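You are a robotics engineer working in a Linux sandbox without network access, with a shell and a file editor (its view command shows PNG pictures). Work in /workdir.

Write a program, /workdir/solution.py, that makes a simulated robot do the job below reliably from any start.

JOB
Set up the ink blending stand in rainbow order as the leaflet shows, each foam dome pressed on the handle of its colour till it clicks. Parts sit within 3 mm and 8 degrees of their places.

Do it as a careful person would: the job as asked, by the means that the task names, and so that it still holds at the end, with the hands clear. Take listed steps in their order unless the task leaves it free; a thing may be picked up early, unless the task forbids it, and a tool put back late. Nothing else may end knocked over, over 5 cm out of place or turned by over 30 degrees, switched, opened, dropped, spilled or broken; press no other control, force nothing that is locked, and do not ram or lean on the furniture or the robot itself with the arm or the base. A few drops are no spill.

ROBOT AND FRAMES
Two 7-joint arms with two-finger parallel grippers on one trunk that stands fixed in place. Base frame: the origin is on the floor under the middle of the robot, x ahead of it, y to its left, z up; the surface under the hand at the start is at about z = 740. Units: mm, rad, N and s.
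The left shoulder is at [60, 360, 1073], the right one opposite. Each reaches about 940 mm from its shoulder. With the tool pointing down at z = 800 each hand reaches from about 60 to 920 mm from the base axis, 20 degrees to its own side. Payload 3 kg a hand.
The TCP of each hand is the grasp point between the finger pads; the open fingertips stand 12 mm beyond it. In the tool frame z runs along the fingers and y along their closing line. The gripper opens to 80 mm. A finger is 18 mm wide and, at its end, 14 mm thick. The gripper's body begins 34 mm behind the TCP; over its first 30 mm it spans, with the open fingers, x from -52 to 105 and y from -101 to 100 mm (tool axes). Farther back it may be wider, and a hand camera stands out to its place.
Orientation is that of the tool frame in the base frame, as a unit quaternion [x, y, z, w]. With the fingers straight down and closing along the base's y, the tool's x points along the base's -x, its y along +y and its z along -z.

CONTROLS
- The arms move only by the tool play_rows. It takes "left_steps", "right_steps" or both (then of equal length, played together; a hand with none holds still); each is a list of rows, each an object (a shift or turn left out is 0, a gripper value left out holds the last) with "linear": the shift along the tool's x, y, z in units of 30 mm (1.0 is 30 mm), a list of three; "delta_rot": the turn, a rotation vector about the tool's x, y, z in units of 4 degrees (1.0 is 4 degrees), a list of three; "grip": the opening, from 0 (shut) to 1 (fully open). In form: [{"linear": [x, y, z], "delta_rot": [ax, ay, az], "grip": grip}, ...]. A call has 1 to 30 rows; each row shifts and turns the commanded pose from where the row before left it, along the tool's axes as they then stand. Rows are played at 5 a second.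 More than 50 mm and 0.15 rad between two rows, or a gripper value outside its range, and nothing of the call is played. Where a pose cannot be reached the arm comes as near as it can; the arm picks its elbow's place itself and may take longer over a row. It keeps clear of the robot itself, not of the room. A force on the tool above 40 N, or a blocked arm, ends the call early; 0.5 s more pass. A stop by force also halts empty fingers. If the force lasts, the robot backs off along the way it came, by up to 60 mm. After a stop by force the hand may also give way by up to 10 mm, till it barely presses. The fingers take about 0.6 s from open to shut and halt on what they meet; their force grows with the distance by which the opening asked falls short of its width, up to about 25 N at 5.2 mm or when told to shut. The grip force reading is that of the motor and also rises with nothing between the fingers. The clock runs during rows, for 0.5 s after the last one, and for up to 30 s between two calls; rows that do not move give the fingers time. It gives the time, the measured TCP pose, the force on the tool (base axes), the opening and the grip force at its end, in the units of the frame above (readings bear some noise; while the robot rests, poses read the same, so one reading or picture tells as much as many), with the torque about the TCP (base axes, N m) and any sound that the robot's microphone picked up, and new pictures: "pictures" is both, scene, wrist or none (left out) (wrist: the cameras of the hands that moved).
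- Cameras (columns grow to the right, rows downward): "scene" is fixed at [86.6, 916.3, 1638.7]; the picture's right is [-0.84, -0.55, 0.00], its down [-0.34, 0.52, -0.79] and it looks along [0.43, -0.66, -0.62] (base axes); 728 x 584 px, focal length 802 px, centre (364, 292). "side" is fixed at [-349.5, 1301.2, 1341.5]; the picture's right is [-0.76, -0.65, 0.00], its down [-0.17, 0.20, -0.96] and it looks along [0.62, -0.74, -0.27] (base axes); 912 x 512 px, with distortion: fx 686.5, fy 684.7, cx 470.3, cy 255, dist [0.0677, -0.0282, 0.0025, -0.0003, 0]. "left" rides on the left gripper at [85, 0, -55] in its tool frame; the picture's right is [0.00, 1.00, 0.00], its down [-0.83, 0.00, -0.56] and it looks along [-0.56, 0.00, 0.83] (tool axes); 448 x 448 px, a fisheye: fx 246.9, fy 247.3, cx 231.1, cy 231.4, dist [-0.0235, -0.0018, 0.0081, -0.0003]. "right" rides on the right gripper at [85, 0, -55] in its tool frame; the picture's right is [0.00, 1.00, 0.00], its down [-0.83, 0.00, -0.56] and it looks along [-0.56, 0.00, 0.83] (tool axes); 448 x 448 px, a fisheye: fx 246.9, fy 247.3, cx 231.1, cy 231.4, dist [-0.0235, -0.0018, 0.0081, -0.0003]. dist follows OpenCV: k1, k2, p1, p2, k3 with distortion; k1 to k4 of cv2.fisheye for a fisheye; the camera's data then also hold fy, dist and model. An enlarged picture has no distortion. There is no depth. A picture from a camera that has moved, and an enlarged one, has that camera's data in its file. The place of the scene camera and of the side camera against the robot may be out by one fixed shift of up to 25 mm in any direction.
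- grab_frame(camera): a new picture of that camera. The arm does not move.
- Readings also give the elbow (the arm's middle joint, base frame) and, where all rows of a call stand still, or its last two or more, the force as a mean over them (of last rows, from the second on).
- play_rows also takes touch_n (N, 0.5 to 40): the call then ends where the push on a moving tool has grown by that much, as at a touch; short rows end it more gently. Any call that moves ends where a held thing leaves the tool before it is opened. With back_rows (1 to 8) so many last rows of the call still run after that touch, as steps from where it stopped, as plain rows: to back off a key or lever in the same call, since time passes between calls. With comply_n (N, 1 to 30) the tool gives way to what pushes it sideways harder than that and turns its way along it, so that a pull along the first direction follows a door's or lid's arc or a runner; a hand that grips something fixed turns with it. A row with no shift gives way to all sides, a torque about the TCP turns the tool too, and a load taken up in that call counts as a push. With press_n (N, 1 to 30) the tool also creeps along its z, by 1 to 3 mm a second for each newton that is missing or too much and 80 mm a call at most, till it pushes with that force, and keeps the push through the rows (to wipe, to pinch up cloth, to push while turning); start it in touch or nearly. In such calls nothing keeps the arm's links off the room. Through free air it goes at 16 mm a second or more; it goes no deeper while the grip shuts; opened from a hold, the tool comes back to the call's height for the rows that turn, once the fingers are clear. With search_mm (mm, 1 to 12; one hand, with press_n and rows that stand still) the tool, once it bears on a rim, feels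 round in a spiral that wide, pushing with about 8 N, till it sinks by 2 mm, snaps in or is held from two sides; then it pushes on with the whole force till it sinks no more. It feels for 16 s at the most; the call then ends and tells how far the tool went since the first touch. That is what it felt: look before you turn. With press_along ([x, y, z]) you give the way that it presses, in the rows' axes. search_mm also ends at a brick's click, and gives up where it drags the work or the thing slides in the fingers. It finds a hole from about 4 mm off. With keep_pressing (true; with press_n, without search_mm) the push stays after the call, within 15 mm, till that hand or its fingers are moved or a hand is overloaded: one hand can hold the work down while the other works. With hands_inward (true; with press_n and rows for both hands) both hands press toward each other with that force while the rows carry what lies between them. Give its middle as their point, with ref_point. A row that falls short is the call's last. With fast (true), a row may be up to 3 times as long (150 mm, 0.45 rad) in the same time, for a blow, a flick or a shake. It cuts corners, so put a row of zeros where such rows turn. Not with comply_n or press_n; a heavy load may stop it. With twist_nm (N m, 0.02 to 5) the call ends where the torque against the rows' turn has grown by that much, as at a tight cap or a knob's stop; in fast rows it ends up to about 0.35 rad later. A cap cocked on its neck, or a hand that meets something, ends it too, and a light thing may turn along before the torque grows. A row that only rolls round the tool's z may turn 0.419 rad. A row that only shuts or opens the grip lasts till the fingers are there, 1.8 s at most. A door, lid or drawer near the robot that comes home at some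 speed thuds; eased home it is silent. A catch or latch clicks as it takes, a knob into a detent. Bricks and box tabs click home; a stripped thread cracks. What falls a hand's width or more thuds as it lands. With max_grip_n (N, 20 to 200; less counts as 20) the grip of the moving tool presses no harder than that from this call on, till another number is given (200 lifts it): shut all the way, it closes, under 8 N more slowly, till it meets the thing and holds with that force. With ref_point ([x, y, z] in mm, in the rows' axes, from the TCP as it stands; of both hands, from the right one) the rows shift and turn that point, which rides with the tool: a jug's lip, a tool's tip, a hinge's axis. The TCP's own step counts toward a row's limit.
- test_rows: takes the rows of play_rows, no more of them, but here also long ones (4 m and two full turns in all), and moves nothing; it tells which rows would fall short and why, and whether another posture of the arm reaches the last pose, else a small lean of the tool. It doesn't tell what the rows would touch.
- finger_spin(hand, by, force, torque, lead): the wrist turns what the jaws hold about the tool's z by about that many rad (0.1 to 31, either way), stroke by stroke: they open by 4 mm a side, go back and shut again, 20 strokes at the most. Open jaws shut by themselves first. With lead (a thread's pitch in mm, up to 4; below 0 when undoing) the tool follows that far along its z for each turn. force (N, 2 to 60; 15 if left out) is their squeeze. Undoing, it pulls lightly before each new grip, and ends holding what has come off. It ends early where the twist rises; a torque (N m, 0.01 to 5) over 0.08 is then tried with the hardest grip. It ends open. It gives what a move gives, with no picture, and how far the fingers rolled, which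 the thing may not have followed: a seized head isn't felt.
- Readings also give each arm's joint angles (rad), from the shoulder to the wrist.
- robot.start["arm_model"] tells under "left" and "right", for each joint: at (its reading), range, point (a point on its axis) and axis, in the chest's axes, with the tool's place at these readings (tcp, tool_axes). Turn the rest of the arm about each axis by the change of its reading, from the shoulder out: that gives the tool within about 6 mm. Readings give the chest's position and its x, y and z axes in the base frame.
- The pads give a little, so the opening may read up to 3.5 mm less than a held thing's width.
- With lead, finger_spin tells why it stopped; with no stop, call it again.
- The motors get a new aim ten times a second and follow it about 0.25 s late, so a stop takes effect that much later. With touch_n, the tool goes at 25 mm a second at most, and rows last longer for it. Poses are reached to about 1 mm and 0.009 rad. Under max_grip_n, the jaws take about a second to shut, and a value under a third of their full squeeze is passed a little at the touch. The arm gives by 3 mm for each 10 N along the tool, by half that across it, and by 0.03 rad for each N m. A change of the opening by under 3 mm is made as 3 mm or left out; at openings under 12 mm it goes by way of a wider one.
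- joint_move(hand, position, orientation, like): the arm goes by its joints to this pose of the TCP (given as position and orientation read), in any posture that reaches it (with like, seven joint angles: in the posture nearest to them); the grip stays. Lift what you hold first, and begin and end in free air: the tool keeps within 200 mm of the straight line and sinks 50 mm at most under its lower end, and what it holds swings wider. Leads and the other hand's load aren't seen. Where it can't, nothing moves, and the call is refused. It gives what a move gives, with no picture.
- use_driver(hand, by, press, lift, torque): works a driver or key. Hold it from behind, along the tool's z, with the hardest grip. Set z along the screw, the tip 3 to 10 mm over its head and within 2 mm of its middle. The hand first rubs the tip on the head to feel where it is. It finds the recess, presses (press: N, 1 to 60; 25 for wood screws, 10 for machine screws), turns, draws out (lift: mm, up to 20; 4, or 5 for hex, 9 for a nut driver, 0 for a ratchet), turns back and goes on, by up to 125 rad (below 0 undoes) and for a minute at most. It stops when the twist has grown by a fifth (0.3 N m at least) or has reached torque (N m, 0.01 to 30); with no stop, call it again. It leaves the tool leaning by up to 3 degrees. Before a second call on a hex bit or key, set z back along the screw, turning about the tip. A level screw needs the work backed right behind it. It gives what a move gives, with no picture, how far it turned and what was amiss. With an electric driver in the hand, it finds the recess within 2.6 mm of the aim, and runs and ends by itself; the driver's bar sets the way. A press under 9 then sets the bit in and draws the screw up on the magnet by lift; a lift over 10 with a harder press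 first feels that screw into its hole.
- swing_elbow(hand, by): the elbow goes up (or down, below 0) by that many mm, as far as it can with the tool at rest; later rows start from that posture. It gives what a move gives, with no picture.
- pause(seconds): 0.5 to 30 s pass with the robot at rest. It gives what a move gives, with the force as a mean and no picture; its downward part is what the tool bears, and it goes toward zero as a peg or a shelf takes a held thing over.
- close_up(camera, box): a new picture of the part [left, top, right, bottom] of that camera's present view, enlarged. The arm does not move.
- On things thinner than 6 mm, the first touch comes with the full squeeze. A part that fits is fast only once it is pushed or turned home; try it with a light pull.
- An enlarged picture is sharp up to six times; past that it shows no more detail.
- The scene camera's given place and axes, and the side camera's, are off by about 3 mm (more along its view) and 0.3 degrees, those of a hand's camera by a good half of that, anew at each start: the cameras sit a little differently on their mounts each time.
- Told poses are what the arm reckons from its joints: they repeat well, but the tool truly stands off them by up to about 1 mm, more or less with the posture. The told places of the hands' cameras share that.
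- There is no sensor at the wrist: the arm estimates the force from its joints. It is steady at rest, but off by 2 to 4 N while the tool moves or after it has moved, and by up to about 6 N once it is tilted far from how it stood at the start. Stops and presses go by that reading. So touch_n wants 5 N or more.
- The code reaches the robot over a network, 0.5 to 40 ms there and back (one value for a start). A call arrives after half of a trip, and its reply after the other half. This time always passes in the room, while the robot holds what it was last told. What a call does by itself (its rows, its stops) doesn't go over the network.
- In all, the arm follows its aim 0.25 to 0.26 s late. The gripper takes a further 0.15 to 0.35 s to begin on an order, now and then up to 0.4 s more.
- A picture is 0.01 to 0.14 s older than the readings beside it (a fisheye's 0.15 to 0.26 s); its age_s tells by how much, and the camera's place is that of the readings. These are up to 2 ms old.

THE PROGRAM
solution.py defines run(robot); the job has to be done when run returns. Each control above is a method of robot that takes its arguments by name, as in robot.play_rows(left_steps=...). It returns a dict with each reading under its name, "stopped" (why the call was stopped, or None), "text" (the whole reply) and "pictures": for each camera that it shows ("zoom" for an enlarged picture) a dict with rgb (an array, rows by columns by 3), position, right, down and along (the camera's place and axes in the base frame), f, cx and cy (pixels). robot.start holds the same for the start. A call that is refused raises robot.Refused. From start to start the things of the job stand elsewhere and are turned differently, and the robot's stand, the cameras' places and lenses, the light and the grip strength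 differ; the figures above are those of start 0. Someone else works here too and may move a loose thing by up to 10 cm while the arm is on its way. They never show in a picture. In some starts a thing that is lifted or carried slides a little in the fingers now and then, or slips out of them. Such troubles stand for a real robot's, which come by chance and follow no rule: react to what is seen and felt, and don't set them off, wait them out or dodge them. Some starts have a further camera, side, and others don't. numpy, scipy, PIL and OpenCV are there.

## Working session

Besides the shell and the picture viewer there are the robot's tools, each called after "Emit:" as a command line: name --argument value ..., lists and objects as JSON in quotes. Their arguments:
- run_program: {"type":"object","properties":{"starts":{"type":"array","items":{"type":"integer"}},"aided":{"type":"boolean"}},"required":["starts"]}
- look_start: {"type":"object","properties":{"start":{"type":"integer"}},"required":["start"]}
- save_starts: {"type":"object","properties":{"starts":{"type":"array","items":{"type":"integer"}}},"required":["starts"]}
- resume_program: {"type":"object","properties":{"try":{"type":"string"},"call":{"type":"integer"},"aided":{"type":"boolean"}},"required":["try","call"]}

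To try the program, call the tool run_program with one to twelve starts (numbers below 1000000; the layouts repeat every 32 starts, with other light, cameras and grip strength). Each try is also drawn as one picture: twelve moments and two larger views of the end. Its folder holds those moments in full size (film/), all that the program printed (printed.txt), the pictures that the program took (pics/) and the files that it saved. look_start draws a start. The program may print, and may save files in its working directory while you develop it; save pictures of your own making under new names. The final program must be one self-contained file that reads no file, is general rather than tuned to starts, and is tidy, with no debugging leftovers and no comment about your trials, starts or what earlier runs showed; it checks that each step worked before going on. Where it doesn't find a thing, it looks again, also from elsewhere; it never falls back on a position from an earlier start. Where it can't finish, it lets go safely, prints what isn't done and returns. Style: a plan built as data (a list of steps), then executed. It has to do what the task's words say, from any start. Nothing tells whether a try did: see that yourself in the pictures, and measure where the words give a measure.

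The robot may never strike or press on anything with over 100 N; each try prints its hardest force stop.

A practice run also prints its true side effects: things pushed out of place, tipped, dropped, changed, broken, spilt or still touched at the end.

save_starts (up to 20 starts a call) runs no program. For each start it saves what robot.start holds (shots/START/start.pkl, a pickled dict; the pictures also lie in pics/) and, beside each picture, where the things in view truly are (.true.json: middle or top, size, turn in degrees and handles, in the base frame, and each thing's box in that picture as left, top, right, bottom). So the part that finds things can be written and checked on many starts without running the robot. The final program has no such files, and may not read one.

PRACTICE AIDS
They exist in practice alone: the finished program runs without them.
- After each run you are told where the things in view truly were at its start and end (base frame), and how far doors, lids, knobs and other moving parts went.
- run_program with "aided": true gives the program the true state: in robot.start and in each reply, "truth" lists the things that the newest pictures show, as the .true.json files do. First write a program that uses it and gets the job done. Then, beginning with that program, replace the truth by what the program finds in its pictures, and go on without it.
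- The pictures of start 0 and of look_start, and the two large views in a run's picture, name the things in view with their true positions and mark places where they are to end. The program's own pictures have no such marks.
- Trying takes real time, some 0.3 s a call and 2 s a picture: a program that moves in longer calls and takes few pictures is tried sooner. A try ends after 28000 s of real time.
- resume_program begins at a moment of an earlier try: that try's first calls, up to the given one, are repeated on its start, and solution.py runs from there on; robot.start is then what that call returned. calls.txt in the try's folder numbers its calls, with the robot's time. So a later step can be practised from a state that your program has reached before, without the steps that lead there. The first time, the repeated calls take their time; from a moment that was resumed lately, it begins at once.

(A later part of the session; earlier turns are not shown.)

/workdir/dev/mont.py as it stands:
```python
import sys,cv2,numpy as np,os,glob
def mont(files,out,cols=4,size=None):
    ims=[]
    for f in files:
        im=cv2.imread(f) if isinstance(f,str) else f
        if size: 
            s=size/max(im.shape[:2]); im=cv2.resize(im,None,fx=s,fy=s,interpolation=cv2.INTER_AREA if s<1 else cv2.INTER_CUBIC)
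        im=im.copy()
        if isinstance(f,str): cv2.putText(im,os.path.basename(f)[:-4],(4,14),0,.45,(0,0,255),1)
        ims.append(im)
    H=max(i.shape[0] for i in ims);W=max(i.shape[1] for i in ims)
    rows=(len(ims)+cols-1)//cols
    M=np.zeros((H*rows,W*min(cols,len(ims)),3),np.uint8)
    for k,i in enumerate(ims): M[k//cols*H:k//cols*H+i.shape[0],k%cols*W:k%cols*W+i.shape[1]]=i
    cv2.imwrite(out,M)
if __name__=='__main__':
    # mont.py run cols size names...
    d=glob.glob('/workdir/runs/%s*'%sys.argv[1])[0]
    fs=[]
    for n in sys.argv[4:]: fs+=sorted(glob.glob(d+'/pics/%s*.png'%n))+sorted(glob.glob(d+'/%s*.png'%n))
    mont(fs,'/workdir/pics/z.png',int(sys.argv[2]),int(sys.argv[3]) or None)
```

```bash
cd /workdir; ls; ls src dev runs; wc -l src/*.py; cat build.py; cat src/00_head.py src/10_shapes.py
```

```text
build.py
dev
pics
runs
shots
solution.py
src
start0
dev:
cam.py
data.py
mont.py
probe_base.py
shapefit.py
sol.py
t1.py
t2.py
t3.py
t4.py
t5.py
t6.py
t7.py
t8.py
t9.py
world0.pkl
world1.pkl
world6.pkl

runs:
002_start1
003_start1
004_start6
005_start0
006_start0
007_start0
008_start0
008_start3
009_start0
009_start1
009_start10
009_start11
009_start2
009_start3
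009_start4
009_start5
009_start6
009_start7
009_start8
009_start9
010_start12
010_start13
010_start14
010_start15
010_start38
010_start39

src:
00_head.py
10_shapes.py
20_vision.py
30_world.py
   85 src/00_head.py
  149 src/10_shapes.py
  228 src/20_vision.py
  165 src/30_world.py
  627 total
import glob,sys
src=''.join(open(f).read() for f in sorted(glob.glob('/workdir/src/*.py')))
open('/workdir/dev/sol.py','w').write(src)
if 'final' in sys.argv: open('/workdir/solution.py','w').write(src.rstrip()+'\n')
elif len(sys.argv)>1: open('/workdir/solution.py','w').write(src+''.join(open(a).read() for a in sys.argv[1:]))
"""Set up the ink blending stand: inks into the pockets, handles into the holes, domes onto the handles.

Lengths are in mm, angles in rad, and a pose is a 4 x 4 matrix in the base frame.
"""
from dataclasses import dataclass, field
from itertools import product

import cv2
import numpy as np
from scipy.spatial.transform import Rotation

TABLE = 740.0
RAINBOW = ("red", "orange", "yellow", "green", "blue", "purple")
X, Y, Z = np.eye(3)
DOWN = np.diag([-1.0, 1.0, -1.0])
DEG = np.pi / 180


class Setback(Exception):
    """An attempt did not work out; the step is to be tried again from what is seen then."""


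# ---------------------------------------------------------------- geometry

def unit(v):
    return v / (np.linalg.norm(v, axis=-1, keepdims=True) + 1e-12)


def turn(vector):
    return Rotation.from_rotvec(vector).as_matrix()


def turn_between(first, second):
    """Rotation vector, in base axes, that takes one orientation to another."""
    return Rotation.from_matrix(second[:3, :3] @ first[:3, :3].T).as_rotvec()


def swing(a, b):
    """Rotation vector of the least turn that takes direction a to direction b."""
    axis = np.cross(a, b)
    size = np.linalg.norm(axis)
    return (axis / size if size > 1e-9 else X) * np.arctan2(size, np.dot(a, b))


def wrap(angle):
    return (angle + np.pi) % (2 * np.pi) - np.pi


def frame(place=(0, 0, 0), axes=np.eye(3)):
    pose = np.eye(4)
    pose[:3, :3], pose[:3, 3] = axes, place
    return pose


def shifted(pose, by):
    return frame(pose[:3, 3] + by, pose[:3, :3])


def carry(pose, points):
    return np.asarray(points, float) @ pose[:3, :3].T + pose[:3, 3]


def tilt_of(pose):
    return np.arccos(np.clip(pose[2, 2], -1, 1))


def apart(first, second):
    return np.linalg.norm(first[:3, 3] - second[:3, 3])


def grid(*axes):
    return np.stack(np.meshgrid(*axes, indexing="ij"), -1).astype(float)


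def box_skin(low, high, spacing):
    """Points on the surface of a box."""
    points = grid(*[np.linspace(a, b, int(np.ceil((b - a) / spacing)) + 1) for a, b in zip(low, high)])
    points = points.reshape(-1, 3)
    return points[(np.isclose(points, low) | np.isclose(points, high)).any(1)]


def box_depth(points, low, high):
    """How deep points lie in a box; below 0 outside."""
    return np.minimum(points - low, high - points).min(-1)


# ---------------------------------------------------------------- shapes

class Shape:
    """A body, described by the edges that a camera can see of it.

    An edge sample lies between two faces. It is seen where the body's outline runs through it or,
    if it is `lasting`, whenever one of its faces is turned to the camera. At a `coloured` edge the
    body's colour ends in the direction `outward`; the other edges show by contrast alone.
    """
    RAY_STEPS = np.geomspace(0.8, 70, 18)[:, None]

    def __init__(self, depth, lumps):
        self.depth = depth
        self.lumps = lumps
        self.skin = np.concatenate(lumps)
        self.middle = (self.skin.min(0) + self.skin.max(0)) / 2
        self.samples = np.zeros((0, 17))

    def add(self, points, along, faces, outward=None, coloured=True):
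        lasting = outward is not None
        columns = [points, along, *faces, outward if lasting else np.add(*faces), [lasting, coloured]]
        block = np.hstack([np.broadcast_to(c, (len(points), np.shape(c)[-1])) for c in columns])
        self.samples = np.vstack([self.samples, block])

    def add_line(self, start, end, faces, spacing=3.0, **kind):
        count = max(1, round(np.linalg.norm(np.subtract(end, start)) / spacing))
        share = (np.arange(count)[:, None] + 0.5) / count
        self.add(start + share * np.subtract(end, start), np.subtract(end, start), faces, **kind)

    def add_circle(self, centre, radius, faces, outward=None, coloured=True):
        """Faces and outward direction are given as (radial, axial) pairs."""
        count = max(20, round(2.6 * radius))
        radial = turn(np.outer(np.arange(count) * 2 * np.pi / count, Z)) @ X
        faces = [radial * r + Z * z for r, z in faces]
        outward = None if outward is None else radial * outward[0] + Z * outward[1]
        self.add(centre + radial * radius, np.cross(Z, radial), faces, outward, coloured)

    def edges(self, pose, eye):
        """Points of the edges seen from `eye`, their normals across the line of sight, and their kind."""
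        local_eye = carry(np.linalg.inv(pose), eye)
        sight = self.samples[:, :3] - local_eye
        first, second = ((self.samples[:, k:k + 3] * sight).sum(1) < 0 for k in (6, 9))
        rows = self.samples[np.where(self.samples[:, 15] > 0, first | second, first != second)]
        points, along, lasting, coloured = rows[:, :3], rows[:, 3:6], rows[:, 15] > 0, rows[:, 16] > 0
        ray = unit(points - local_eye)
        across = unit(np.cross(along, ray))
        side = np.sign((across * rows[:, 12:15]).sum(1))[:, None]
        march = ray[:, None] * self.RAY_STEPS
        hidden = (self.depth(points[:, None] - march) > 0.3).any(1)
        backed = (self.depth((points + across * side)[:, None] + march) > 0).any(1)
        seen = ~hidden & ~(backed & coloured & ~lasting)
        points = carry(pose, points[seen])
        normals = unit(np.cross(along[seen] @ pose[:3, :3].T, points - eye)) * side[seen]
        return points, normals, coloured[seen]


def lathe(profile, white):
    """A turned body from its (radius, height) profile; `white` lists the stretches without colour."""
    profile = np.array(profile, float)
    runs = unit(np.diff(profile, axis=0))
    normals = runs[:, ::-1] * [1, -1]
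    heights = profile[1:-1, 1] + 1e-4 * np.arange(len(profile) - 2)

    def depth(points):
        z = points[..., 2]
        wall = np.interp(z, heights, profile[1:-1, 0]) - np.hypot(points[..., 0], points[..., 1])
        return np.minimum(wall, np.minimum(z, profile[-1, 1] - z))

    def radial(count, offset=0.0):
        return turn(np.outer((np.arange(count) + offset) * 2 * np.pi / count, Z)) @ X

    lumps = [np.concatenate([radial(32) * r + Z * z for r, z in np.linspace(a, b, 4)])
             for a, b in zip(profile, profile[1:])]
    shape = Shape(depth, lumps)
    for k, (start, end) in enumerate(zip(profile, profile[1:])):
        coloured = k not in white
        count = round(np.linalg.norm(end - start) / 2.5) if abs(normals[k, 1]) < 0.99 else 0
        faces = [radial(48, half) * normals[k, 0] + Z * normals[k, 1] for half in (-0.5, 0.5)]
        for share in (np.arange(count) + 0.5) / max(count, 1):
            r, z = start + share * (end - start)
            shape.add(radial(48) * r + Z * z, radial(48) * runs[k, 0] + Z * runs[k, 1], faces, coloured=coloured)
        if k and coloured == (k - 1 not in white):
            shape.add_circle(Z * start[1], start[0], normals[k - 1:k + 1], coloured=coloured)
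        elif k:
            outward = (runs[k - 1] + runs[k]) * (-1 if coloured else 1)
            shape.add_circle(Z * start[1], start[0], normals[k - 1:k + 1], outward)
    return shape


def quarter_turns():
    return [turn(Z * k * np.pi / 2) for k in range(4)]


def ink_shape(half=18.0, height=24.15, bevel=2.0, label=15.0):
    low, high = np.array([-half, -half, 0]), np.array([half, half, height])
    shape = Shape(lambda points: box_depth(points, low, high) - 0.3, [box_skin(low, high, 4)])
    inner = half - bevel
    for quarter in quarter_turns():
        out, side = quarter[:, 0], quarter[:, 1]
        bottom, top = out * inner + Z * bevel, out * inner + Z * (height - bevel)
        for start, end, a, b in ((bottom - side * inner, bottom + side * inner, out, -Z),
                                 (top - side * inner, top + side * inner, out, Z),
                                 (bottom + side * inner, top + side * inner, out, side)):
            fan = [a * np.cos(t) + b * np.sin(t) for t in np.linspace(0, np.pi / 2, 4)]
            for faces in zip(fan, fan[1:]):
                bulge = unit(np.add(*faces)) * bevel
                shape.add_line(start + bulge, end + bulge, faces)
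        corner = out * label + Z * height
        shape.add_line(corner - side * label, corner + side * label, (Z, Z), outward=-out)
    return shape


def stand_shape(length=164.75, width=64.85, step=-1.85, low=17.9, high=28.0,
                hole_y=34.0, hole_r=10.52, pocket_y=-34.0, pocket=18.8, pitch=52.0):
    blocks = [np.array([[-length, -width, 0], [length, width, low]]),
              np.array([[-length, step, 0], [length, width, high]])]
    shape = Shape(lambda points: np.maximum(*[box_depth(points, *block) for block in blocks]),
                  [box_skin(*block, 8) for block in blocks])
    section = np.array([[0, -width, 0], [0, width, 0], [0, width, high], [0, step, high],
                        [0, step, low], [0, -width, low]])
    for before, corner, after in zip(np.roll(section, 1, 0), section, np.roll(section, -1, 0)):
        face_before, face = unit(np.cross(corner - before, X)), unit(np.cross(after - corner, X))
        lines = [(corner - X * length, corner + X * length, (face_before, face))]
        lines += [(corner + end * length, after + end * length, (face, end)) for end in (X, -X)]
        for start, end, faces in lines:
            shape.add_line(start, end, faces, 6)
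            if min(start[2], end[2]) > 0 and max(f[2] for f in faces) > 0.5:
                shape.add_line(start, end, faces, 6, outward=np.add(*faces), coloured=False)
    for x in (np.arange(6) - 2.5) * pitch:
        shape.add_circle(np.array([x, hole_y, high]), hole_r, [(0, 1), (0, 1)], (1, 0), coloured=False)
        for quarter in quarter_turns():
            middle, side = quarter[:, 0] * pocket + [x, pocket_y, low], quarter[:, 1] * (pocket - 2)
            shape.add_line(middle - side, middle + side, (Z, Z), 4, outward=quarter[:, 0], coloured=False)
    return shape


def handle_shape(rb=8.35, zb=1.1, r0=9.64, r1=9.91, z1=24.0, r2=7.41, z2=35.3, r3=7.97, z3=43.3, r4=15.77, z4=50.5, z5=62.0,
                 f=0.25, r6=6.06, z6=67.1, r7=4.7, z7=68.5):
    return lathe([(0, 0), (rb, 0), (r0, zb), (r1, z1), (r2, z2), (r3, z3), (r4, z4), (r4, z5 - f), (r4 - f, z5), (r6, z5),
                  (r6, z6), (r7, z7), (0, z7)], white=(9, 10, 11))


def dome_shape(r0=15.83, z0=7.18, r1=15.9, z1=13.9, r2=13.4, z2=18.9, r4=7.5, z4=22.0, z5=23.0):
    return lathe([(0, 0), (r0, 0), (r0, z0), (r1, z1), (r2, z2), (r4, z4), (0.5, z5), (0, z5)], white=(0, 1))


SHAPES = {"ink": ink_shape(), "handle": handle_shape(), "dome": dome_shape(), "stand": stand_shape()}
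```

```bash
cd /workdir; cat src/20_vision.py
```

```text
# ---------------------------------------------------------------- pictures

# Hue range in degrees, saturation range and least brightness, with the table's top taken as white.
TINTS = {
    "red": (-15, 13, 0.38, 2, 0.1), "orange": (13, 33, 0.62, 2, 0.45), "yellow": (40, 62, 0.54, 2, 0.3),
    "green": (85, 170, 0.28, 2, 0.1), "blue": (195, 240, 0.32, 2, 0.1), "purple": (245, 305, 0.27, 2, 0.1),
    "stand": (18, 40, 0.42, 0.72, 0.15), "board": (20, 44, 0.20, 0.43, 0.45),
}
FISHEYE_RADIUS = 238
HAND_BODY = [box_skin((-21, y, -75), (22, y + 26, -33), 13) for y in range(-104, 104, 26)]
FINGER = [box_skin((-9, 0, -6), (9, 14, 12), 9),
          np.vstack([box_skin((-9, 7, -7), (9, 15, -5), 9), box_skin((-11, 11, -34), (11, 26, -22), 8)])]


def finger_lumps(opening):
    return [(lump + Y * opening / 2) * [1, side, 1] for lump in FINGER for side in (1, -1)]


def sample(image, pixels):
    """Bilinear look-up at an array of (column, row) pairs; 0 outside the picture."""
    pixels = np.asarray(pixels, np.float32) - 0.5
    return cv2.remap(image, pixels, None, cv2.INTER_LINEAR, borderMode=cv2.BORDER_CONSTANT)


class View:
    """One picture of a hand's camera, white-balanced, with what is needed to project into it."""

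    def __init__(self, picture, tool, opening, offset, white):
        self.picture, self.tool, self.opening = picture, tool, opening
        self.axes = np.array([picture["right"], picture["down"], picture["along"]])
        self.eye = picture["position"] + tool[:3, :3] @ offset
        self.rgb = (picture["rgb"] / white).astype(np.float32)
        self.hsv = cv2.cvtColor(self.rgb, cv2.COLOR_RGB2HSV)
        self.fisheye = picture.get("model") == "fisheye"
        self.centre = np.array([picture["cx"], picture["cy"]])
        self.focal = np.array([picture["f"], picture.get("fy", picture["f"])])
        self.masks = {}
        rows, columns = np.indices(self.rgb.shape[:2])
        lens = np.hypot(columns - self.centre[0], rows - self.centre[1]) < FISHEYE_RADIUS
        self.lens = self.open = (lens | (not self.fisheye)).astype(np.float32)
        self.open = self.clear_of(carry(tool, lump) for lump in HAND_BODY + finger_lumps(opening))

    def project(self, points):
        x, y, z = np.moveaxis((points - self.eye) @ self.axes.T, -1, 0)
        if self.fisheye:
            radius = np.hypot(x, y) + 1e-9
            angle = np.minimum(np.arctan2(radius, z), 1.6)
            scale = angle * np.polyval([*self.picture["dist"][::-1], 1], angle * angle) / radius
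        else:
            scale = 1 / np.maximum(z, 5)
        return np.stack([x * scale, y * scale], -1) * self.focal + self.centre

    def ray(self, pixel):
        flat = (pixel - self.centre) / self.focal
        if self.fisheye:
            flat = cv2.fisheye.undistortPoints(flat.reshape(1, 1, 2), np.eye(3), np.array(self.picture["dist"]))
        return unit(np.append(flat, 1) @ self.axes)

    def clear_of(self, lumps):
        """Mask of the pixels that neither the hand nor these convex lumps cover."""
        clear = self.open.copy()
        for lump in lumps:
            outline = cv2.convexHull(np.clip(self.project(lump), -2e4, 2e4).astype(np.int32))
            cv2.fillConvexPoly(clear, outline, 0)
        return clear

    def sees(self, point):
        return sample(self.open, self.project(point)[None, None])[0, 0] > 0.9

    def mask(self, tint):
        """How much each pixel, from 0 to 1, has this tint."""
        if tint not in self.masks:
            first, last, pale, deep, dark = TINTS[tint]
            hue, saturation, value = cv2.split(self.hsv)
            off_hue = np.abs((hue - (first + last) / 2 + 180) % 360 - 180) - (last - first) / 2
            margin = np.minimum.reduce([-off_hue / 5, (saturation - pale) / 0.12,
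                                        (deep - saturation) / 0.12, (value - dark) / 0.1])
            self.masks[tint] = np.clip(margin + 0.5, 0, 1)
        return self.masks[tint]


# ---------------------------------------------------------------- fitting shapes to pictures

def measure_edges(shape, tint, pose, view, clear, reach):
    """Look across each edge for where it is in the picture.

    Returns points, normals, offsets along the normals, strengths (0 to 1), kinds and mm per pixel.
    """
    points, normals, coloured = shape.edges(pose, view.eye)
    pixel = np.linalg.norm(pose[:3, 3] - view.eye) / view.focal[0]
    if len(points):
        pixel = np.median(np.linalg.norm(points - view.eye, axis=1)) / view.focal[0]
        rim = view.project(points[:, None] + normals[:, None] * (np.array([[-2.5], [0], [2.5]]) * pixel))
        keep = (sample(clear, rim).min(1) > 0.9) & (coloured | (reach <= max(2.5, 2.5 * pixel)))
        points, normals, coloured = points[keep], normals[keep], coloured[keep]
    if not len(points):
        return points, normals, np.zeros(0), np.zeros(0), coloured, pixel
    step = max(0.8 * pixel, reach / 12)
    span = int(np.ceil(reach / step))
    offsets = np.arange(-span - 3, span + 4) * step
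    pixels = view.project(points[:, None] + normals[:, None] * offsets[:, None])
    rgb, mask, free = sample(view.rgb, pixels), sample(view.mask(tint), pixels), sample(clear, pixels) > 0.9

    def drop(values):
        return (values[:, 1:-5] + values[:, 2:-4] - values[:, 4:-2] - values[:, 5:-1]) / 2

    contrast = np.linalg.norm(drop(rgb), axis=-1) / (np.linalg.norm(rgb[:, 3:-3], axis=-1) + 0.3)
    strength = np.where(coloured[:, None], drop(mask), contrast / (contrast + 0.12))
    strength = np.maximum(strength, 0) * (free[:, 1:-5] & free[:, 5:-1])
    best = np.argmax(strength * (contrast + 0.1) * np.exp(-0.5 * (offsets[3:-3] / reach) ** 2), 1)
    index = np.arange(len(points))
    near = rgb[index[:, None], best[:, None] + np.arange(7)]
    inner, outer = near[:, :2].mean(1, keepdims=True), near[:, -2:].mean(1, keepdims=True)
    share = ((near[:, 1:-1] - outer) * (inner - outer)).sum(-1) / (((inner - outer) ** 2).sum(-1) + 1e-6)
    found = offsets[best + 3] + (np.clip(share, 0, 1).sum(1) - 2.5) * step
    return points, normals, found, strength[index, best], coloured, pixel


def fit(shape, tint, pose, views, reaches, slack, cover=(), held=False):
    """Refine a pose on the edges in the views, looking less far in each round.

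    `slack` tells how far (three shifts, three turns) the pose may be off, and `cover` lists lumps that
    hide the shape. Returns the pose and the share of the coloured edges that are where it puts them.
    """
    clears = [view.lens if held else view.clear_of(cover) for view in views]
    stiffness = np.diag(1 / np.square(slack))
    moved, support = np.zeros(6), 0.0
    for reach in reaches:
        middle = carry(pose, shape.middle)
        rows = []
        for view, clear in zip(views, clears):
            points, normals, found, strength, coloured, pixel = measure_edges(shape, tint, pose, view, clear, reach)
            rows.append(np.column_stack([normals, np.cross(points - middle, normals), found, strength, coloured,
                                         np.full(len(found), pixel)]))
        rows = np.vstack(rows)
        if len(rows) < 12:
            return pose, 0.0
        slopes, (found, strength, coloured, pixel) = rows[:, :6], rows[:, 6:].T
        trust = strength ** 2 / (pixel ** 2 + 0.2 ** 2)
        change = np.zeros(6)
        for width in (1.0, 0.5, 0.25, 0.2):
            scale = np.maximum(reach * width, 0.7 * pixel)
            weighted = slopes.T * (trust / (1 + ((found - slopes @ change) / scale) ** 2) ** 2)
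            change = np.linalg.solve(weighted @ slopes + stiffness, weighted @ found - stiffness @ moved)
        moved += change
        pose = frame(middle + change[:3], turn(change[3:])) @ frame(-middle) @ pose
        hit = np.abs(found - slopes @ change) < np.maximum(1.2 * pixel, 0.7)
        support = (np.minimum(strength * 2, 1) * hit * coloured).sum() / max(coloured.sum(), 12)
    return pose, support


def search(shape, tint, rests, centre, radius, views):
    """The pose, out of resting poses slid over a grid around `centre`, that fits the outlines best."""
    steps = np.arange(-radius, radius + 1, 3.5)
    shifts = grid(steps, steps, [0]).reshape(-1, 3)
    best = (-np.inf, None)
    for rest in rests:
        pose = shifted(rest, (centre - carry(rest, shape.middle)) * [1, 1, 0])
        middle = carry(pose, shape.middle)
        gain, count = np.zeros(len(shifts)), 10.0
        for view in views:
            points, normals, coloured = shape.edges(pose, view.eye)
            points, normals = points[coloured][::2], normals[coloured][::2]
            slide = (view.project(middle + shifts) - view.project(middle))[:, None]
            inner, outer = (view.project(points + normals * gap) + slide for gap in (-2.2, 2.2))
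            free = sample(view.open, outer)
            gain += ((sample(view.mask(tint), inner) - sample(view.mask(tint), outer)) * free).sum(1)
            count += free.sum(1)
        score = gain / count
        if score.max() > best[0]:
            best = (score.max(), shifted(pose, shifts[score.argmax()]))
    return best[1]


def mosaic(views, layers, places):
    """Mean of picture layers over the views at a grid of places; near views count most."""
    total, weights = 0.0, 1e-3
    for view in views:
        pixels = view.project(places)
        weight = sample(view.open, pixels) / (1 + (np.linalg.norm(places - view.eye, axis=-1) / 450) ** 6)
        total = total + np.array([sample(layer, pixels) for layer in layers(view)]) * weight
        weights = weights + weight
    return total / weights, weights


def best_rectangle(evidence, places, size, rim, yaws):
    """Pose on the table of the rectangle that has the most evidence inside and the least in its rim."""
    cell = places[1, 0, 0] - places[0, 0, 0]
    steps = np.arange(-round(max(size) * 0.8 / cell), round(max(size) * 0.8 / cell) + 1) * cell
    best = (-np.inf, None)
    for yaw in yaws:
        local = np.abs(grid(steps, steps, [0])[:, :, 0] @ turn(Z * yaw))[..., :2] - np.divide(size, 2)
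        inside, wider = (np.clip(0.5 - (local - margin).max(-1) / cell, 0, 1) for margin in (0, rim))
        kernel = inside / inside.sum() - (wider - inside) / (wider - inside).sum()
        score = cv2.filter2D(evidence.astype(np.float32), -1, kernel, borderType=cv2.BORDER_CONSTANT)
        if score.max() > best[0]:
            x, y, _ = places.reshape(-1, 3)[score.argmax()]
            best = (score.max(), frame((x, y, TABLE), turn(Z * yaw)))
    return best


def table_white(pictures):
    """The colour of the bare table, which fills most of the upper part of a hand's picture."""
    pixels = np.concatenate([p["rgb"][15:130, 110:350].reshape(-1, 3) for p in pictures]).astype(float) + 1
    blueness = pixels[:, 2] / pixels[:, 0]
    return np.median(pixels[blueness > np.median(blueness) - 0.08], 0)


def camera_offset(views):
    """How far the camera sits off its told place, in tool axes, judged by the two open finger pads."""
    view = views[0]
    brightest = np.max([cv2.GaussianBlur(v.rgb.mean(-1), (0, 0), 0.7) for v in views], 0)
    across, pads = np.zeros((3, 3)), np.zeros(3)
    for side in (1, -1):
        pad = np.array([2.1, side * (view.opening / 2 + 4), 1.2])
        corner = view.project(carry(view.tool, pad)).astype(int) - 42
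        patch = brightest[corner[1]:corner[1] + 84, corner[0]:corner[0] + 84]
        dark = np.clip((1.9 - patch / np.median(patch[36:48, 36:48])) / 0.5 + 0.5, 0, 1)
        labels = cv2.connectedComponents((dark > 0).astype(np.uint8))[1]
        dark = dark * (labels == np.bincount(labels[36:48, 36:48].ravel()).argmax())
        pixel = corner + 0.5 + (np.indices(dark.shape)[::-1] * dark).sum((1, 2)) / dark.sum()
        ray = view.ray(pixel) @ view.tool[:3, :3]
        across += np.eye(3) - np.outer(ray, ray)
        pads += (np.eye(3) - np.outer(ray, ray)) @ pad
    offset = np.linalg.solve(across, pads) - carry(np.linalg.inv(view.tool), view.eye)
    return offset if np.linalg.norm(offset) < 8 else np.zeros(3)
```

```bash
cd /workdir; cat src/30_world.py; cat dev/data.py dev/t9.py; cat solution.py
```

```text
# ---------------------------------------------------------------- what is known of the table

BOARD_SIZE, BOARD_TOP = (222, 228), 9.0
RAILS = [((-6, -100, 0), (29, 100, 23)), ((62, -100, 0), (97, 100, 23))]
LEAFLET_WIDTH, LEAFLET_DEPTH, LEAFLET_SLOPE = 420, 150, 1.73
AREA = grid(np.arange(280, 1140, 4), np.arange(-1020, 640, 4), [TABLE])[:, :, 0]
LOOSE = np.array([8, 8, 8, 0.3, 0.3, 0.3])
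FLAT = np.array([8, 8, 2, 0.004, 0.004, 0.2])


@dataclass(eq=False)
class Part:
    kind: str
    colour: str
    pose: np.ndarray = None
    done: bool = False
    setbacks: int = 0

    @property
    def shape(self):
        return SHAPES[self.kind]

    @property
    def middle(self):
        return carry(self.pose, self.shape.middle)

    def lumps(self, grown=1.0):
        middle = self.shape.middle
        return [carry(self.pose, middle + (lump - middle) * grown) for lump in self.shape.lumps]

    def __str__(self):
        return f"{self.colour} {self.kind}"


def resting_poses(kind, floors, upset):
    """The ways in which a part can rest on floors of these heights; `upset` adds those after a fall."""
    ways = {"ink": [(0, 15, 90)], "handle": [(0, 360, 360), (83, 20, 360)], "dome": [(0, 360, 360)]}[kind]
    if upset:
        ways += {"ink": [(90, 20, 360), (180, 15, 90)], "handle": [(25, 45, 360)],
                 "dome": [(180, 360, 360), (30, 60, 360), (90, 45, 360), (135, 45, 360)]}[kind]
    axes = [turn(Z * yaw * DEG) @ turn(Y * tilt * DEG) for tilt, step, last in ways for yaw in range(0, last, step)]
    return [frame(Z * (floor - (SHAPES[kind].skin @ a[2]).min()), a) for a in axes for floor in floors]


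def nearest_views(views, point, count):
    seeing = [view for view in views if view.sees(point)]
    return sorted(seeing, key=lambda view: np.linalg.norm(view.eye - point) / view.focal[0])[:count]


class World:
    def __init__(self):
        self.parts = [Part(kind, colour) for kind in ("ink", "handle", "dome") for colour in RAINBOW]
        self.stand = None
        self.blocks = []
        self.leaflet = None
        self.back_wall = self.right_wall = None
        self.bare = None

    def part(self, kind, colour):
        return next(p for p in self.parts if (p.kind, p.colour) == (kind, colour))

    def find_room(self, views):
        """Walls, leaflet, boards with their rails, and the bare stretches of the table."""
        (light, colourful, board), seen = mosaic(
            views, lambda v: (np.log(v.rgb.mean(-1) + 0.02), v.hsv[..., 1], v.mask("board")), AREA)
        self.bare = (colourful < 0.18) & (light > -0.9) & (seen > 0.3)
        xs, ys = AREA[:, 0, 0], AREA[0, :, 1]
        rise = np.zeros_like(light)
        rise[1:-1] = np.clip(light[2:] - light[:-2], -0.15, 0.15) * (xs[1:-1, None] > 740) * self.bare[2:]
        self.leaflet = best_rectangle(rise, AREA, (8, LEAFLET_WIDTH), 20, np.arange(-12, 13) * DEG)[1]

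        def groove(profile, places, first, last):
            depth = np.minimum(np.roll(profile, 5), np.roll(profile, -5)) - profile
            return places[np.argmax(np.where((places > first) & (places < last), depth, -9))]

        beside = (np.abs(ys - self.leaflet[1, 3]) > 300) & (ys > -700) & (ys < 450)
        self.back_wall = groove(np.median(light[:, beside], 1), xs, self.leaflet[0, 3] + LEAFLET_DEPTH, 1115)
        self.right_wall = groove(np.median(light[(xs > 400) & (xs < 950)], 0), ys, -995, -620)

        self.blocks = []
        half = np.array([*BOARD_SIZE, 0]) / 2
        for _ in range(2):
            score, pose = best_rectangle(board, AREA, BOARD_SIZE, 14, np.arange(-45, 45, 1.5) * DEG)
            if score > 0.25:
                self.blocks.append((pose, -half, half + Z * BOARD_TOP))
                self.blocks += self.rails_on(pose, views)
                board = board * (np.linalg.norm(AREA - pose[:3, 3], axis=-1) > 160)

    @staticmethod
    def rails_on(board, views):
        holes = np.array([[(low[0] + high[0]) / 2, y, high[2]] for low, high in RAILS for y in (-68, 0, 68)])
        poses = [board @ frame(axes=quarter) for quarter in quarter_turns()]
        places = np.array([carry(pose, np.vstack([holes, holes + Y * 24])) for pose in poses])
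        light = mosaic(views, lambda v: [v.rgb.mean(-1)], places)[0][0]
        darkening = np.median(1 - light[:, :6] / light[:, 6:], 1)
        pose = poses[darkening.argmax()]
        return [(pose, np.array(low), np.array(high)) for low, high in RAILS if darkening.max() > 0.2]

    def find_stand(self, views, cover=()):
        """Look for the stand anywhere in the views; tell whether it was found."""
        places = AREA + Z * 20
        tints = ("stand", *(RAINBOW if any(p.done for p in self.parts) else ()))
        (wood,), seen = mosaic(views, lambda v: [np.max([v.mask(t) for t in tints], 0)], places)
        evidence = (wood - 0.5) * np.minimum(seen * 5, 1)
        pose = best_rectangle(evidence, places, (332, 132), 16, np.arange(0, 180, 2) * DEG)[1]
        poses = [pose, pose @ frame(axes=turn(Z * np.pi))]
        if self.stand is None:
            holes = np.array([carry(p, [[x, 34, 28] for x in np.arange(-130, 131, 52)]) for p in poses])
            pose = poses[mosaic(views, lambda v: [v.rgb.mean(-1)], holes)[0][0].mean(1).argmin()]
        else:
            pose = max(poses, key=lambda p: p[:3, 0] @ self.stand[:3, 0])
        pose, support = fit(SHAPES["stand"], "stand", pose, views, (10, 6, 4, 2.5, 2), FLAT, cover)
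        if support > 0.4:
            self.move_stand(pose)
        return support > 0.4

    def move_stand(self, pose):
        pose = frame((*pose[:2, 3], TABLE), turn(Z * np.arctan2(pose[1, 0], pose[0, 0])))
        for part in self.parts:
            if part.done:
                part.pose = pose @ np.linalg.inv(self.stand) @ part.pose
        self.stand = pose

    def find_parts(self, wanted, views, upset=False):
        """Look for these parts anywhere in the views; those that are not found get no pose."""
        for part in wanted:
            part.pose = None
        colours = sorted({part.colour for part in wanted})
        levels = np.array([mosaic(views, lambda v: [v.mask(c) for c in colours], AREA + Z * height)[0]
                           for height in (12, 24, 38, 58)])
        floor = self.floor_height(AREA)
        in_front = box_depth(carry(np.linalg.inv(self.leaflet), AREA)[..., :2],
                             (5, -LEAFLET_WIDTH / 2), (400, LEAFLET_WIDTH / 2)) < 0
        for colour, votes in zip(colours, levels.swapaxes(0, 1)):
            votes = np.max([cv2.GaussianBlur(v, (0, 0), 1.8) for v in votes], 0) * in_front
            peaks = np.argwhere((votes == cv2.dilate(votes, np.ones((9, 9)))) & (votes > 0.2))
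            finds = []
            for i, j in sorted(peaks, key=lambda peak: -votes[tuple(peak)])[:8]:
                near = floor[max(i - 5, 0):i + 6, max(j - 5, 0):j + 6]
                floors = {near.min(), min(near.max(), TABLE + BOARD_TOP), *([floor[i, j]] if upset else [])}
                chosen = nearest_views(views, AREA[i, j] + Z * 25, 4)
                for part in wanted:
                    if part.colour == colour and chosen:
                        start = search(part.shape, colour, resting_poses(part.kind, floors, upset),
                                       AREA[i, j], 28 if part.kind == "handle" else 17.5, chosen)
                        finds.append((*fit(part.shape, colour, start, chosen, (5, 4, 3, 2), LOOSE), part))
            for pose, support, part in sorted(finds, key=lambda find: -find[1]):
                middle = carry(pose, part.shape.middle)
                taken = any(other.colour == colour and other.pose is not None
                            and other.shape.depth(carry(np.linalg.inv(other.pose), middle)) > -7
                            for other in self.parts)
                if part.pose is None and support > 0.55 and not taken:
                    part.pose = pose
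                    part.dbg = (support, sorted([round(f[1], 2) for f in finds if f[2] is part])[::-1])

    def floor_height(self, places):
        """Height of the table, a board, a rail or the stand under these places."""
        height = np.full(places.shape[:-1], TABLE)
        stand = [(self.stand, lump.min(0), lump.max(0)) for lump in SHAPES["stand"].lumps]
        for pose, low, high in self.blocks + stand:
            over = box_depth(carry(np.linalg.inv(pose), places)[..., :2], low[:2], high[:2]) > 0
            height[over] = np.maximum(height[over], TABLE + high[2])
        return height

import json,glob,re,cv2,numpy as np,os
def pic(f):
    p=json.load(open(f[:-4]+'.json')); p['rgb']=cv2.imread(f)[...,::-1].copy(); p['file']=f
    return p
def survey_runs():
    return sorted(glob.glob('/workdir/runs/009_*')+glob.glob('/workdir/runs/010_*'),key=lambda d:int(d.split('start')[1]))
def start_of(d): return int(d.split('start')[-1])
def survey(d):
    out=[]
    for f in sorted(glob.glob(d+'/pics/*.png')):
        b=os.path.basename(f)
        if b[:3]!='000' and ('left' in b or 'right' in b): out.append((b[4:-4],pic(f)))
    return out
COL='red orange yellow green blue purple'.split()
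def truth(s):
    s=s%32
    T={}
    best=None
    for f in glob.glob('/workdir/shots/%d/pics/*.true.json'%s):
        t=json.load(open(f))['things']
        if best is None or len(t)>len(best): best=t
    n={}
    for t in best:
        k=t['name'].split()[-1]
        i=n.get(k,0); n[k]=i+1
        T[(k,COL[i]) if k!='stand' else 'stand']=t
    return T

MOUNT_R=np.array([[0,1,0],[-.8272,0,-.5619],[-.5619,0,.8272]])
def tool_of(p):
    A=np.array([p['right'],p['down'],p['along']])
    R=A.T@MOUNT_R
    U,_,Vt=np.linalg.svd(R);R=U@Vt
    T=np.eye(4);T[:3,:3]=R;T[:3,3]=np.array(p['position'])-R@[85,0,-55]
    return T
def rp(run,name):
    return pic(glob.glob('/workdir/runs/%s*/pics/%s*.png'%(run,name))[0])
def overlay(S,view,items,scale=2,box=None,gamma=.8,clear=None):
    im=(np.clip(view.picture['rgb'][...,::-1]/255.,0,1)**gamma*255).astype(np.uint8)
    cl=view.open if clear is None else clear
    im=(im*(.6+.4*cl[...,None])).astype(np.uint8)
    x0,y0,x1,y1=box or (0,0,im.shape[1],im.shape[0])
    im=cv2.warpAffine(im,np.array([[scale,0,-(x0-.5)*scale-.5],[0,scale,-(y0-.5)*scale-.5]],float),(int((x1-x0)*scale),int((y1-y0)*scale)),flags=cv2.INTER_CUBIC)
    for shape,pose in items:
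        P,n,c=shape.edges(pose,view.eye)
        for (u,v),k in zip((view.project(P)-[x0,y0])*scale,c):
            if -9<u<3000 and -9<v<3000: cv2.circle(im,(int((u-.5)*16),int((v-.5)*16)),20,(255,0,255) if k else (255,255,0),-1,cv2.LINE_AA,4)
    return im
import sys,time,pickle; sys.path.insert(0,'/workdir/dev')
from data import *; import sol as S
from mont import mont
def views_of(d):
    V=survey(d);out=[]
    for h in ('left','right'):
        P=[p for k,p in V if k==h]
        white=S.table_white(P)
        off=S.camera_offset([S.View(p,tool_of(p),80,np.zeros(3),white) for p in P])
        out+=[S.View(p,tool_of(p),80,off,white) for p in P]
        print(' ',h,white,off.round(2),end='')
    print()
    return out
if __name__=='__main__':
  for d in survey_runs():
    s=start_of(d)
    if sys.argv[1:] and str(s) not in sys.argv[1:]: continue
    t0=time.time();print('start',s)
    views=views_of(d);W=S.World();W.find_room(views);t1=time.time()
    ok=W.find_stand(views);t2=time.time();W.find_parts(W.parts,views);T=truth(s)
    yaw=lambda p:np.degrees(np.arctan2(p[1,0],p[0,0]))
    print('  leaflet',W.leaflet[:2,3],round(yaw(W.leaflet)),'walls',W.back_wall,W.right_wall,'blocks',[(b[0][:2,3].tolist(),round(yaw(b[0]))) for b in W.blocks[:]if b[2][2]<10],len(W.blocks),'stand err',(W.stand[:2,3]-T['stand']['centre'][:2]).round(1),round((yaw(W.stand)-T['stand']['yaw']+180)%360-180,1),'t',np.round([t1-t0,t2-t1,time.time()-t2],1))
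    E=[]
    for p in W.parts:
        if p.pose is None: print('  MISSING',p);continue
        t=T.get((p.kind,p.colour))
        if t:
            e=p.middle-t['centre'];dt=np.degrees(S.tilt_of(p.pose))-t['tilt'];dy=(yaw(p.pose)-t['yaw']+45)%90-45 if p.kind=='ink' else 0
            E.append(e)
            if np.linalg.norm(e)>2.5 or abs(dt)>7 or abs(dy)>4 or p.dbg[0]<.7: print('  ',p,'err',e.round(1),'tilt',t['tilt'],round(dt),'yaw',round(dy),p.dbg[1])
        elif p.dbg[0]<.7: print('  ',p,p.dbg[1])
    print('  mean err',np.mean(E,0).round(2),np.std(E,0).round(2))
    pickle.dump(W,open('/workdir/dev/world%d.pkl'%s,'wb'))
import numpy as np, time, pickle
from scipy.spatial.transform import Rotation as Rot
DOWN=np.diag([-1.,1,-1])
def Rz(a): return Rot.from_euler('z',a,degrees=True).as_matrix()
def Ry(a): return Rot.from_euler('y',a,degrees=True).as_matrix()
def Rx(a): return Rot.from_euler('x',a,degrees=True).as_matrix()
class B:
    def __init__(s,robot): s.r=robot; s.last=dict(robot.start)
    def pose(s,h): return np.array(s.last[h+'_position']),Rot.from_quat(s.last[h+'_orientation']).as_matrix()
    def call(s,name,show=False,**k):
        t=time.time()
        r=getattr(s.r,name)(**k)
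        s.last.update({a:b for a,b in r.items()})
        if show: print(name,'->',r['text'],'\n')
        return r
    def rows(s,h,p,R,step=40,ang=0.13,grip=None,n=None):
        p0,R0=s.pose(h); p=np.array(p,float)
        rv=Rot.from_matrix(R0.T@R).as_rotvec()
        n=n or max(1,int(np.ceil(max(np.linalg.norm(p-p0)/step,np.linalg.norm(rv)/ang))))
        out=[]
        for i in range(n):
            Ri=R0@Rot.from_rotvec(rv*i/n).as_matrix()
            row={'linear':(Ri.T@(p-p0)/n/30).tolist(),'delta_rot':(np.degrees(rv)/n/4).tolist()}
            if grip is not None: row['grip']=grip
            out.append(row)
        return out
    def go(s,h,p,R,step=40,grip=None,n=None,show=False,**k):
        rows=s.rows(h,p,R,step=step,grip=grip,n=n)
        for i in range(0,len(rows),30):
            r=s.call('play_rows',show=show,**{h+'_steps':rows[i:i+30]},**k)
        p1,R1=s.pose(h)
        print('go',h,np.round(p,1),'err',np.round(p1-p,1),np.round(np.degrees(Rot.from_matrix(R.T@R1).as_rotvec()),2),'stop',r['stopped'],'t',r['time'],'F',r.get(h+'_wrist_force'),'w',r.get(h+'_width'),r.get(h+'_grasp_force'),'q',r.get(h+'_joint angles'))
        return r
    def grip(s,h,g,show=False,**k):
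        r=s.call('play_rows',show=show,**{h+'_steps':[{'grip':g}]},**k)
        print('grip',g,r.get(h+'_width'),r.get(h+'_grasp_force'),r['time'],r.get(h+'_wrist_force'))
        return r
    def zoom(s,c,box): return s.call('close_up',camera=c,box=box)
def box(b,cam,X,half):
    p=b.cams[cam]; R=np.array([p['right'],p['down'],p['along']]); c=R@(np.array(X,float)-p['position'])
    if p.get('model')=='fisheye':
        r=np.hypot(c[0],c[1]);th=np.arctan2(r,c[2]);s=th*(1-0.0235*th*th)/r
    else: s=1/c[2]
    u,v=p['f']*c[0]*s+p['cx'],p['f']*c[1]*s+p['cy']
    H,W=p['rgb'].shape[:2]
    return [max(0,u-half),max(0,v-half*H/W),min(W,u+half),min(H,v+half*H/W)]
def extra(r):
    return {k:v for k,v in r.items() if not any(k.startswith(x) for x in('left_','right_','chest','truth','pictures','text','left joints','right joints'))}
def run(robot):
    b=B(robot)
    t0=time.time()
    st=[((470,350,1030,0),(470,-250,1030,0)),((600,350,1030,0),(600,-250,1030,0)),((720,350,1000,18),(720,-250,1000,18)),
        ((720,50,1000,18),(720,-540,1000,18)),((600,50,1030,0),(600,-540,1030,0)),((470,50,1030,0),(470,-540,1030,0))]
    for k,(l,r) in enumerate(st):
        tg={h:(p[:3],Ry(-p[3])@DOWN) for h,p in (('left',l),('right',r))}
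        n=max(len(b.rows(h,*tg[h],step=45)) for h in tg)
        kw={h+'_steps':b.rows(h,*tg[h],n=n)+[{'grip':1.0}]*2 for h in tg}
        rr=b.call('play_rows',pictures='wrist',**kw)
        if rr['stopped']: print(k,rr['stopped'])
        if k==0:
            for h in tg: b.zoom(h,[70,160,390,448])
    print('real',round(time.time()-t0,1),rr['time'])
```

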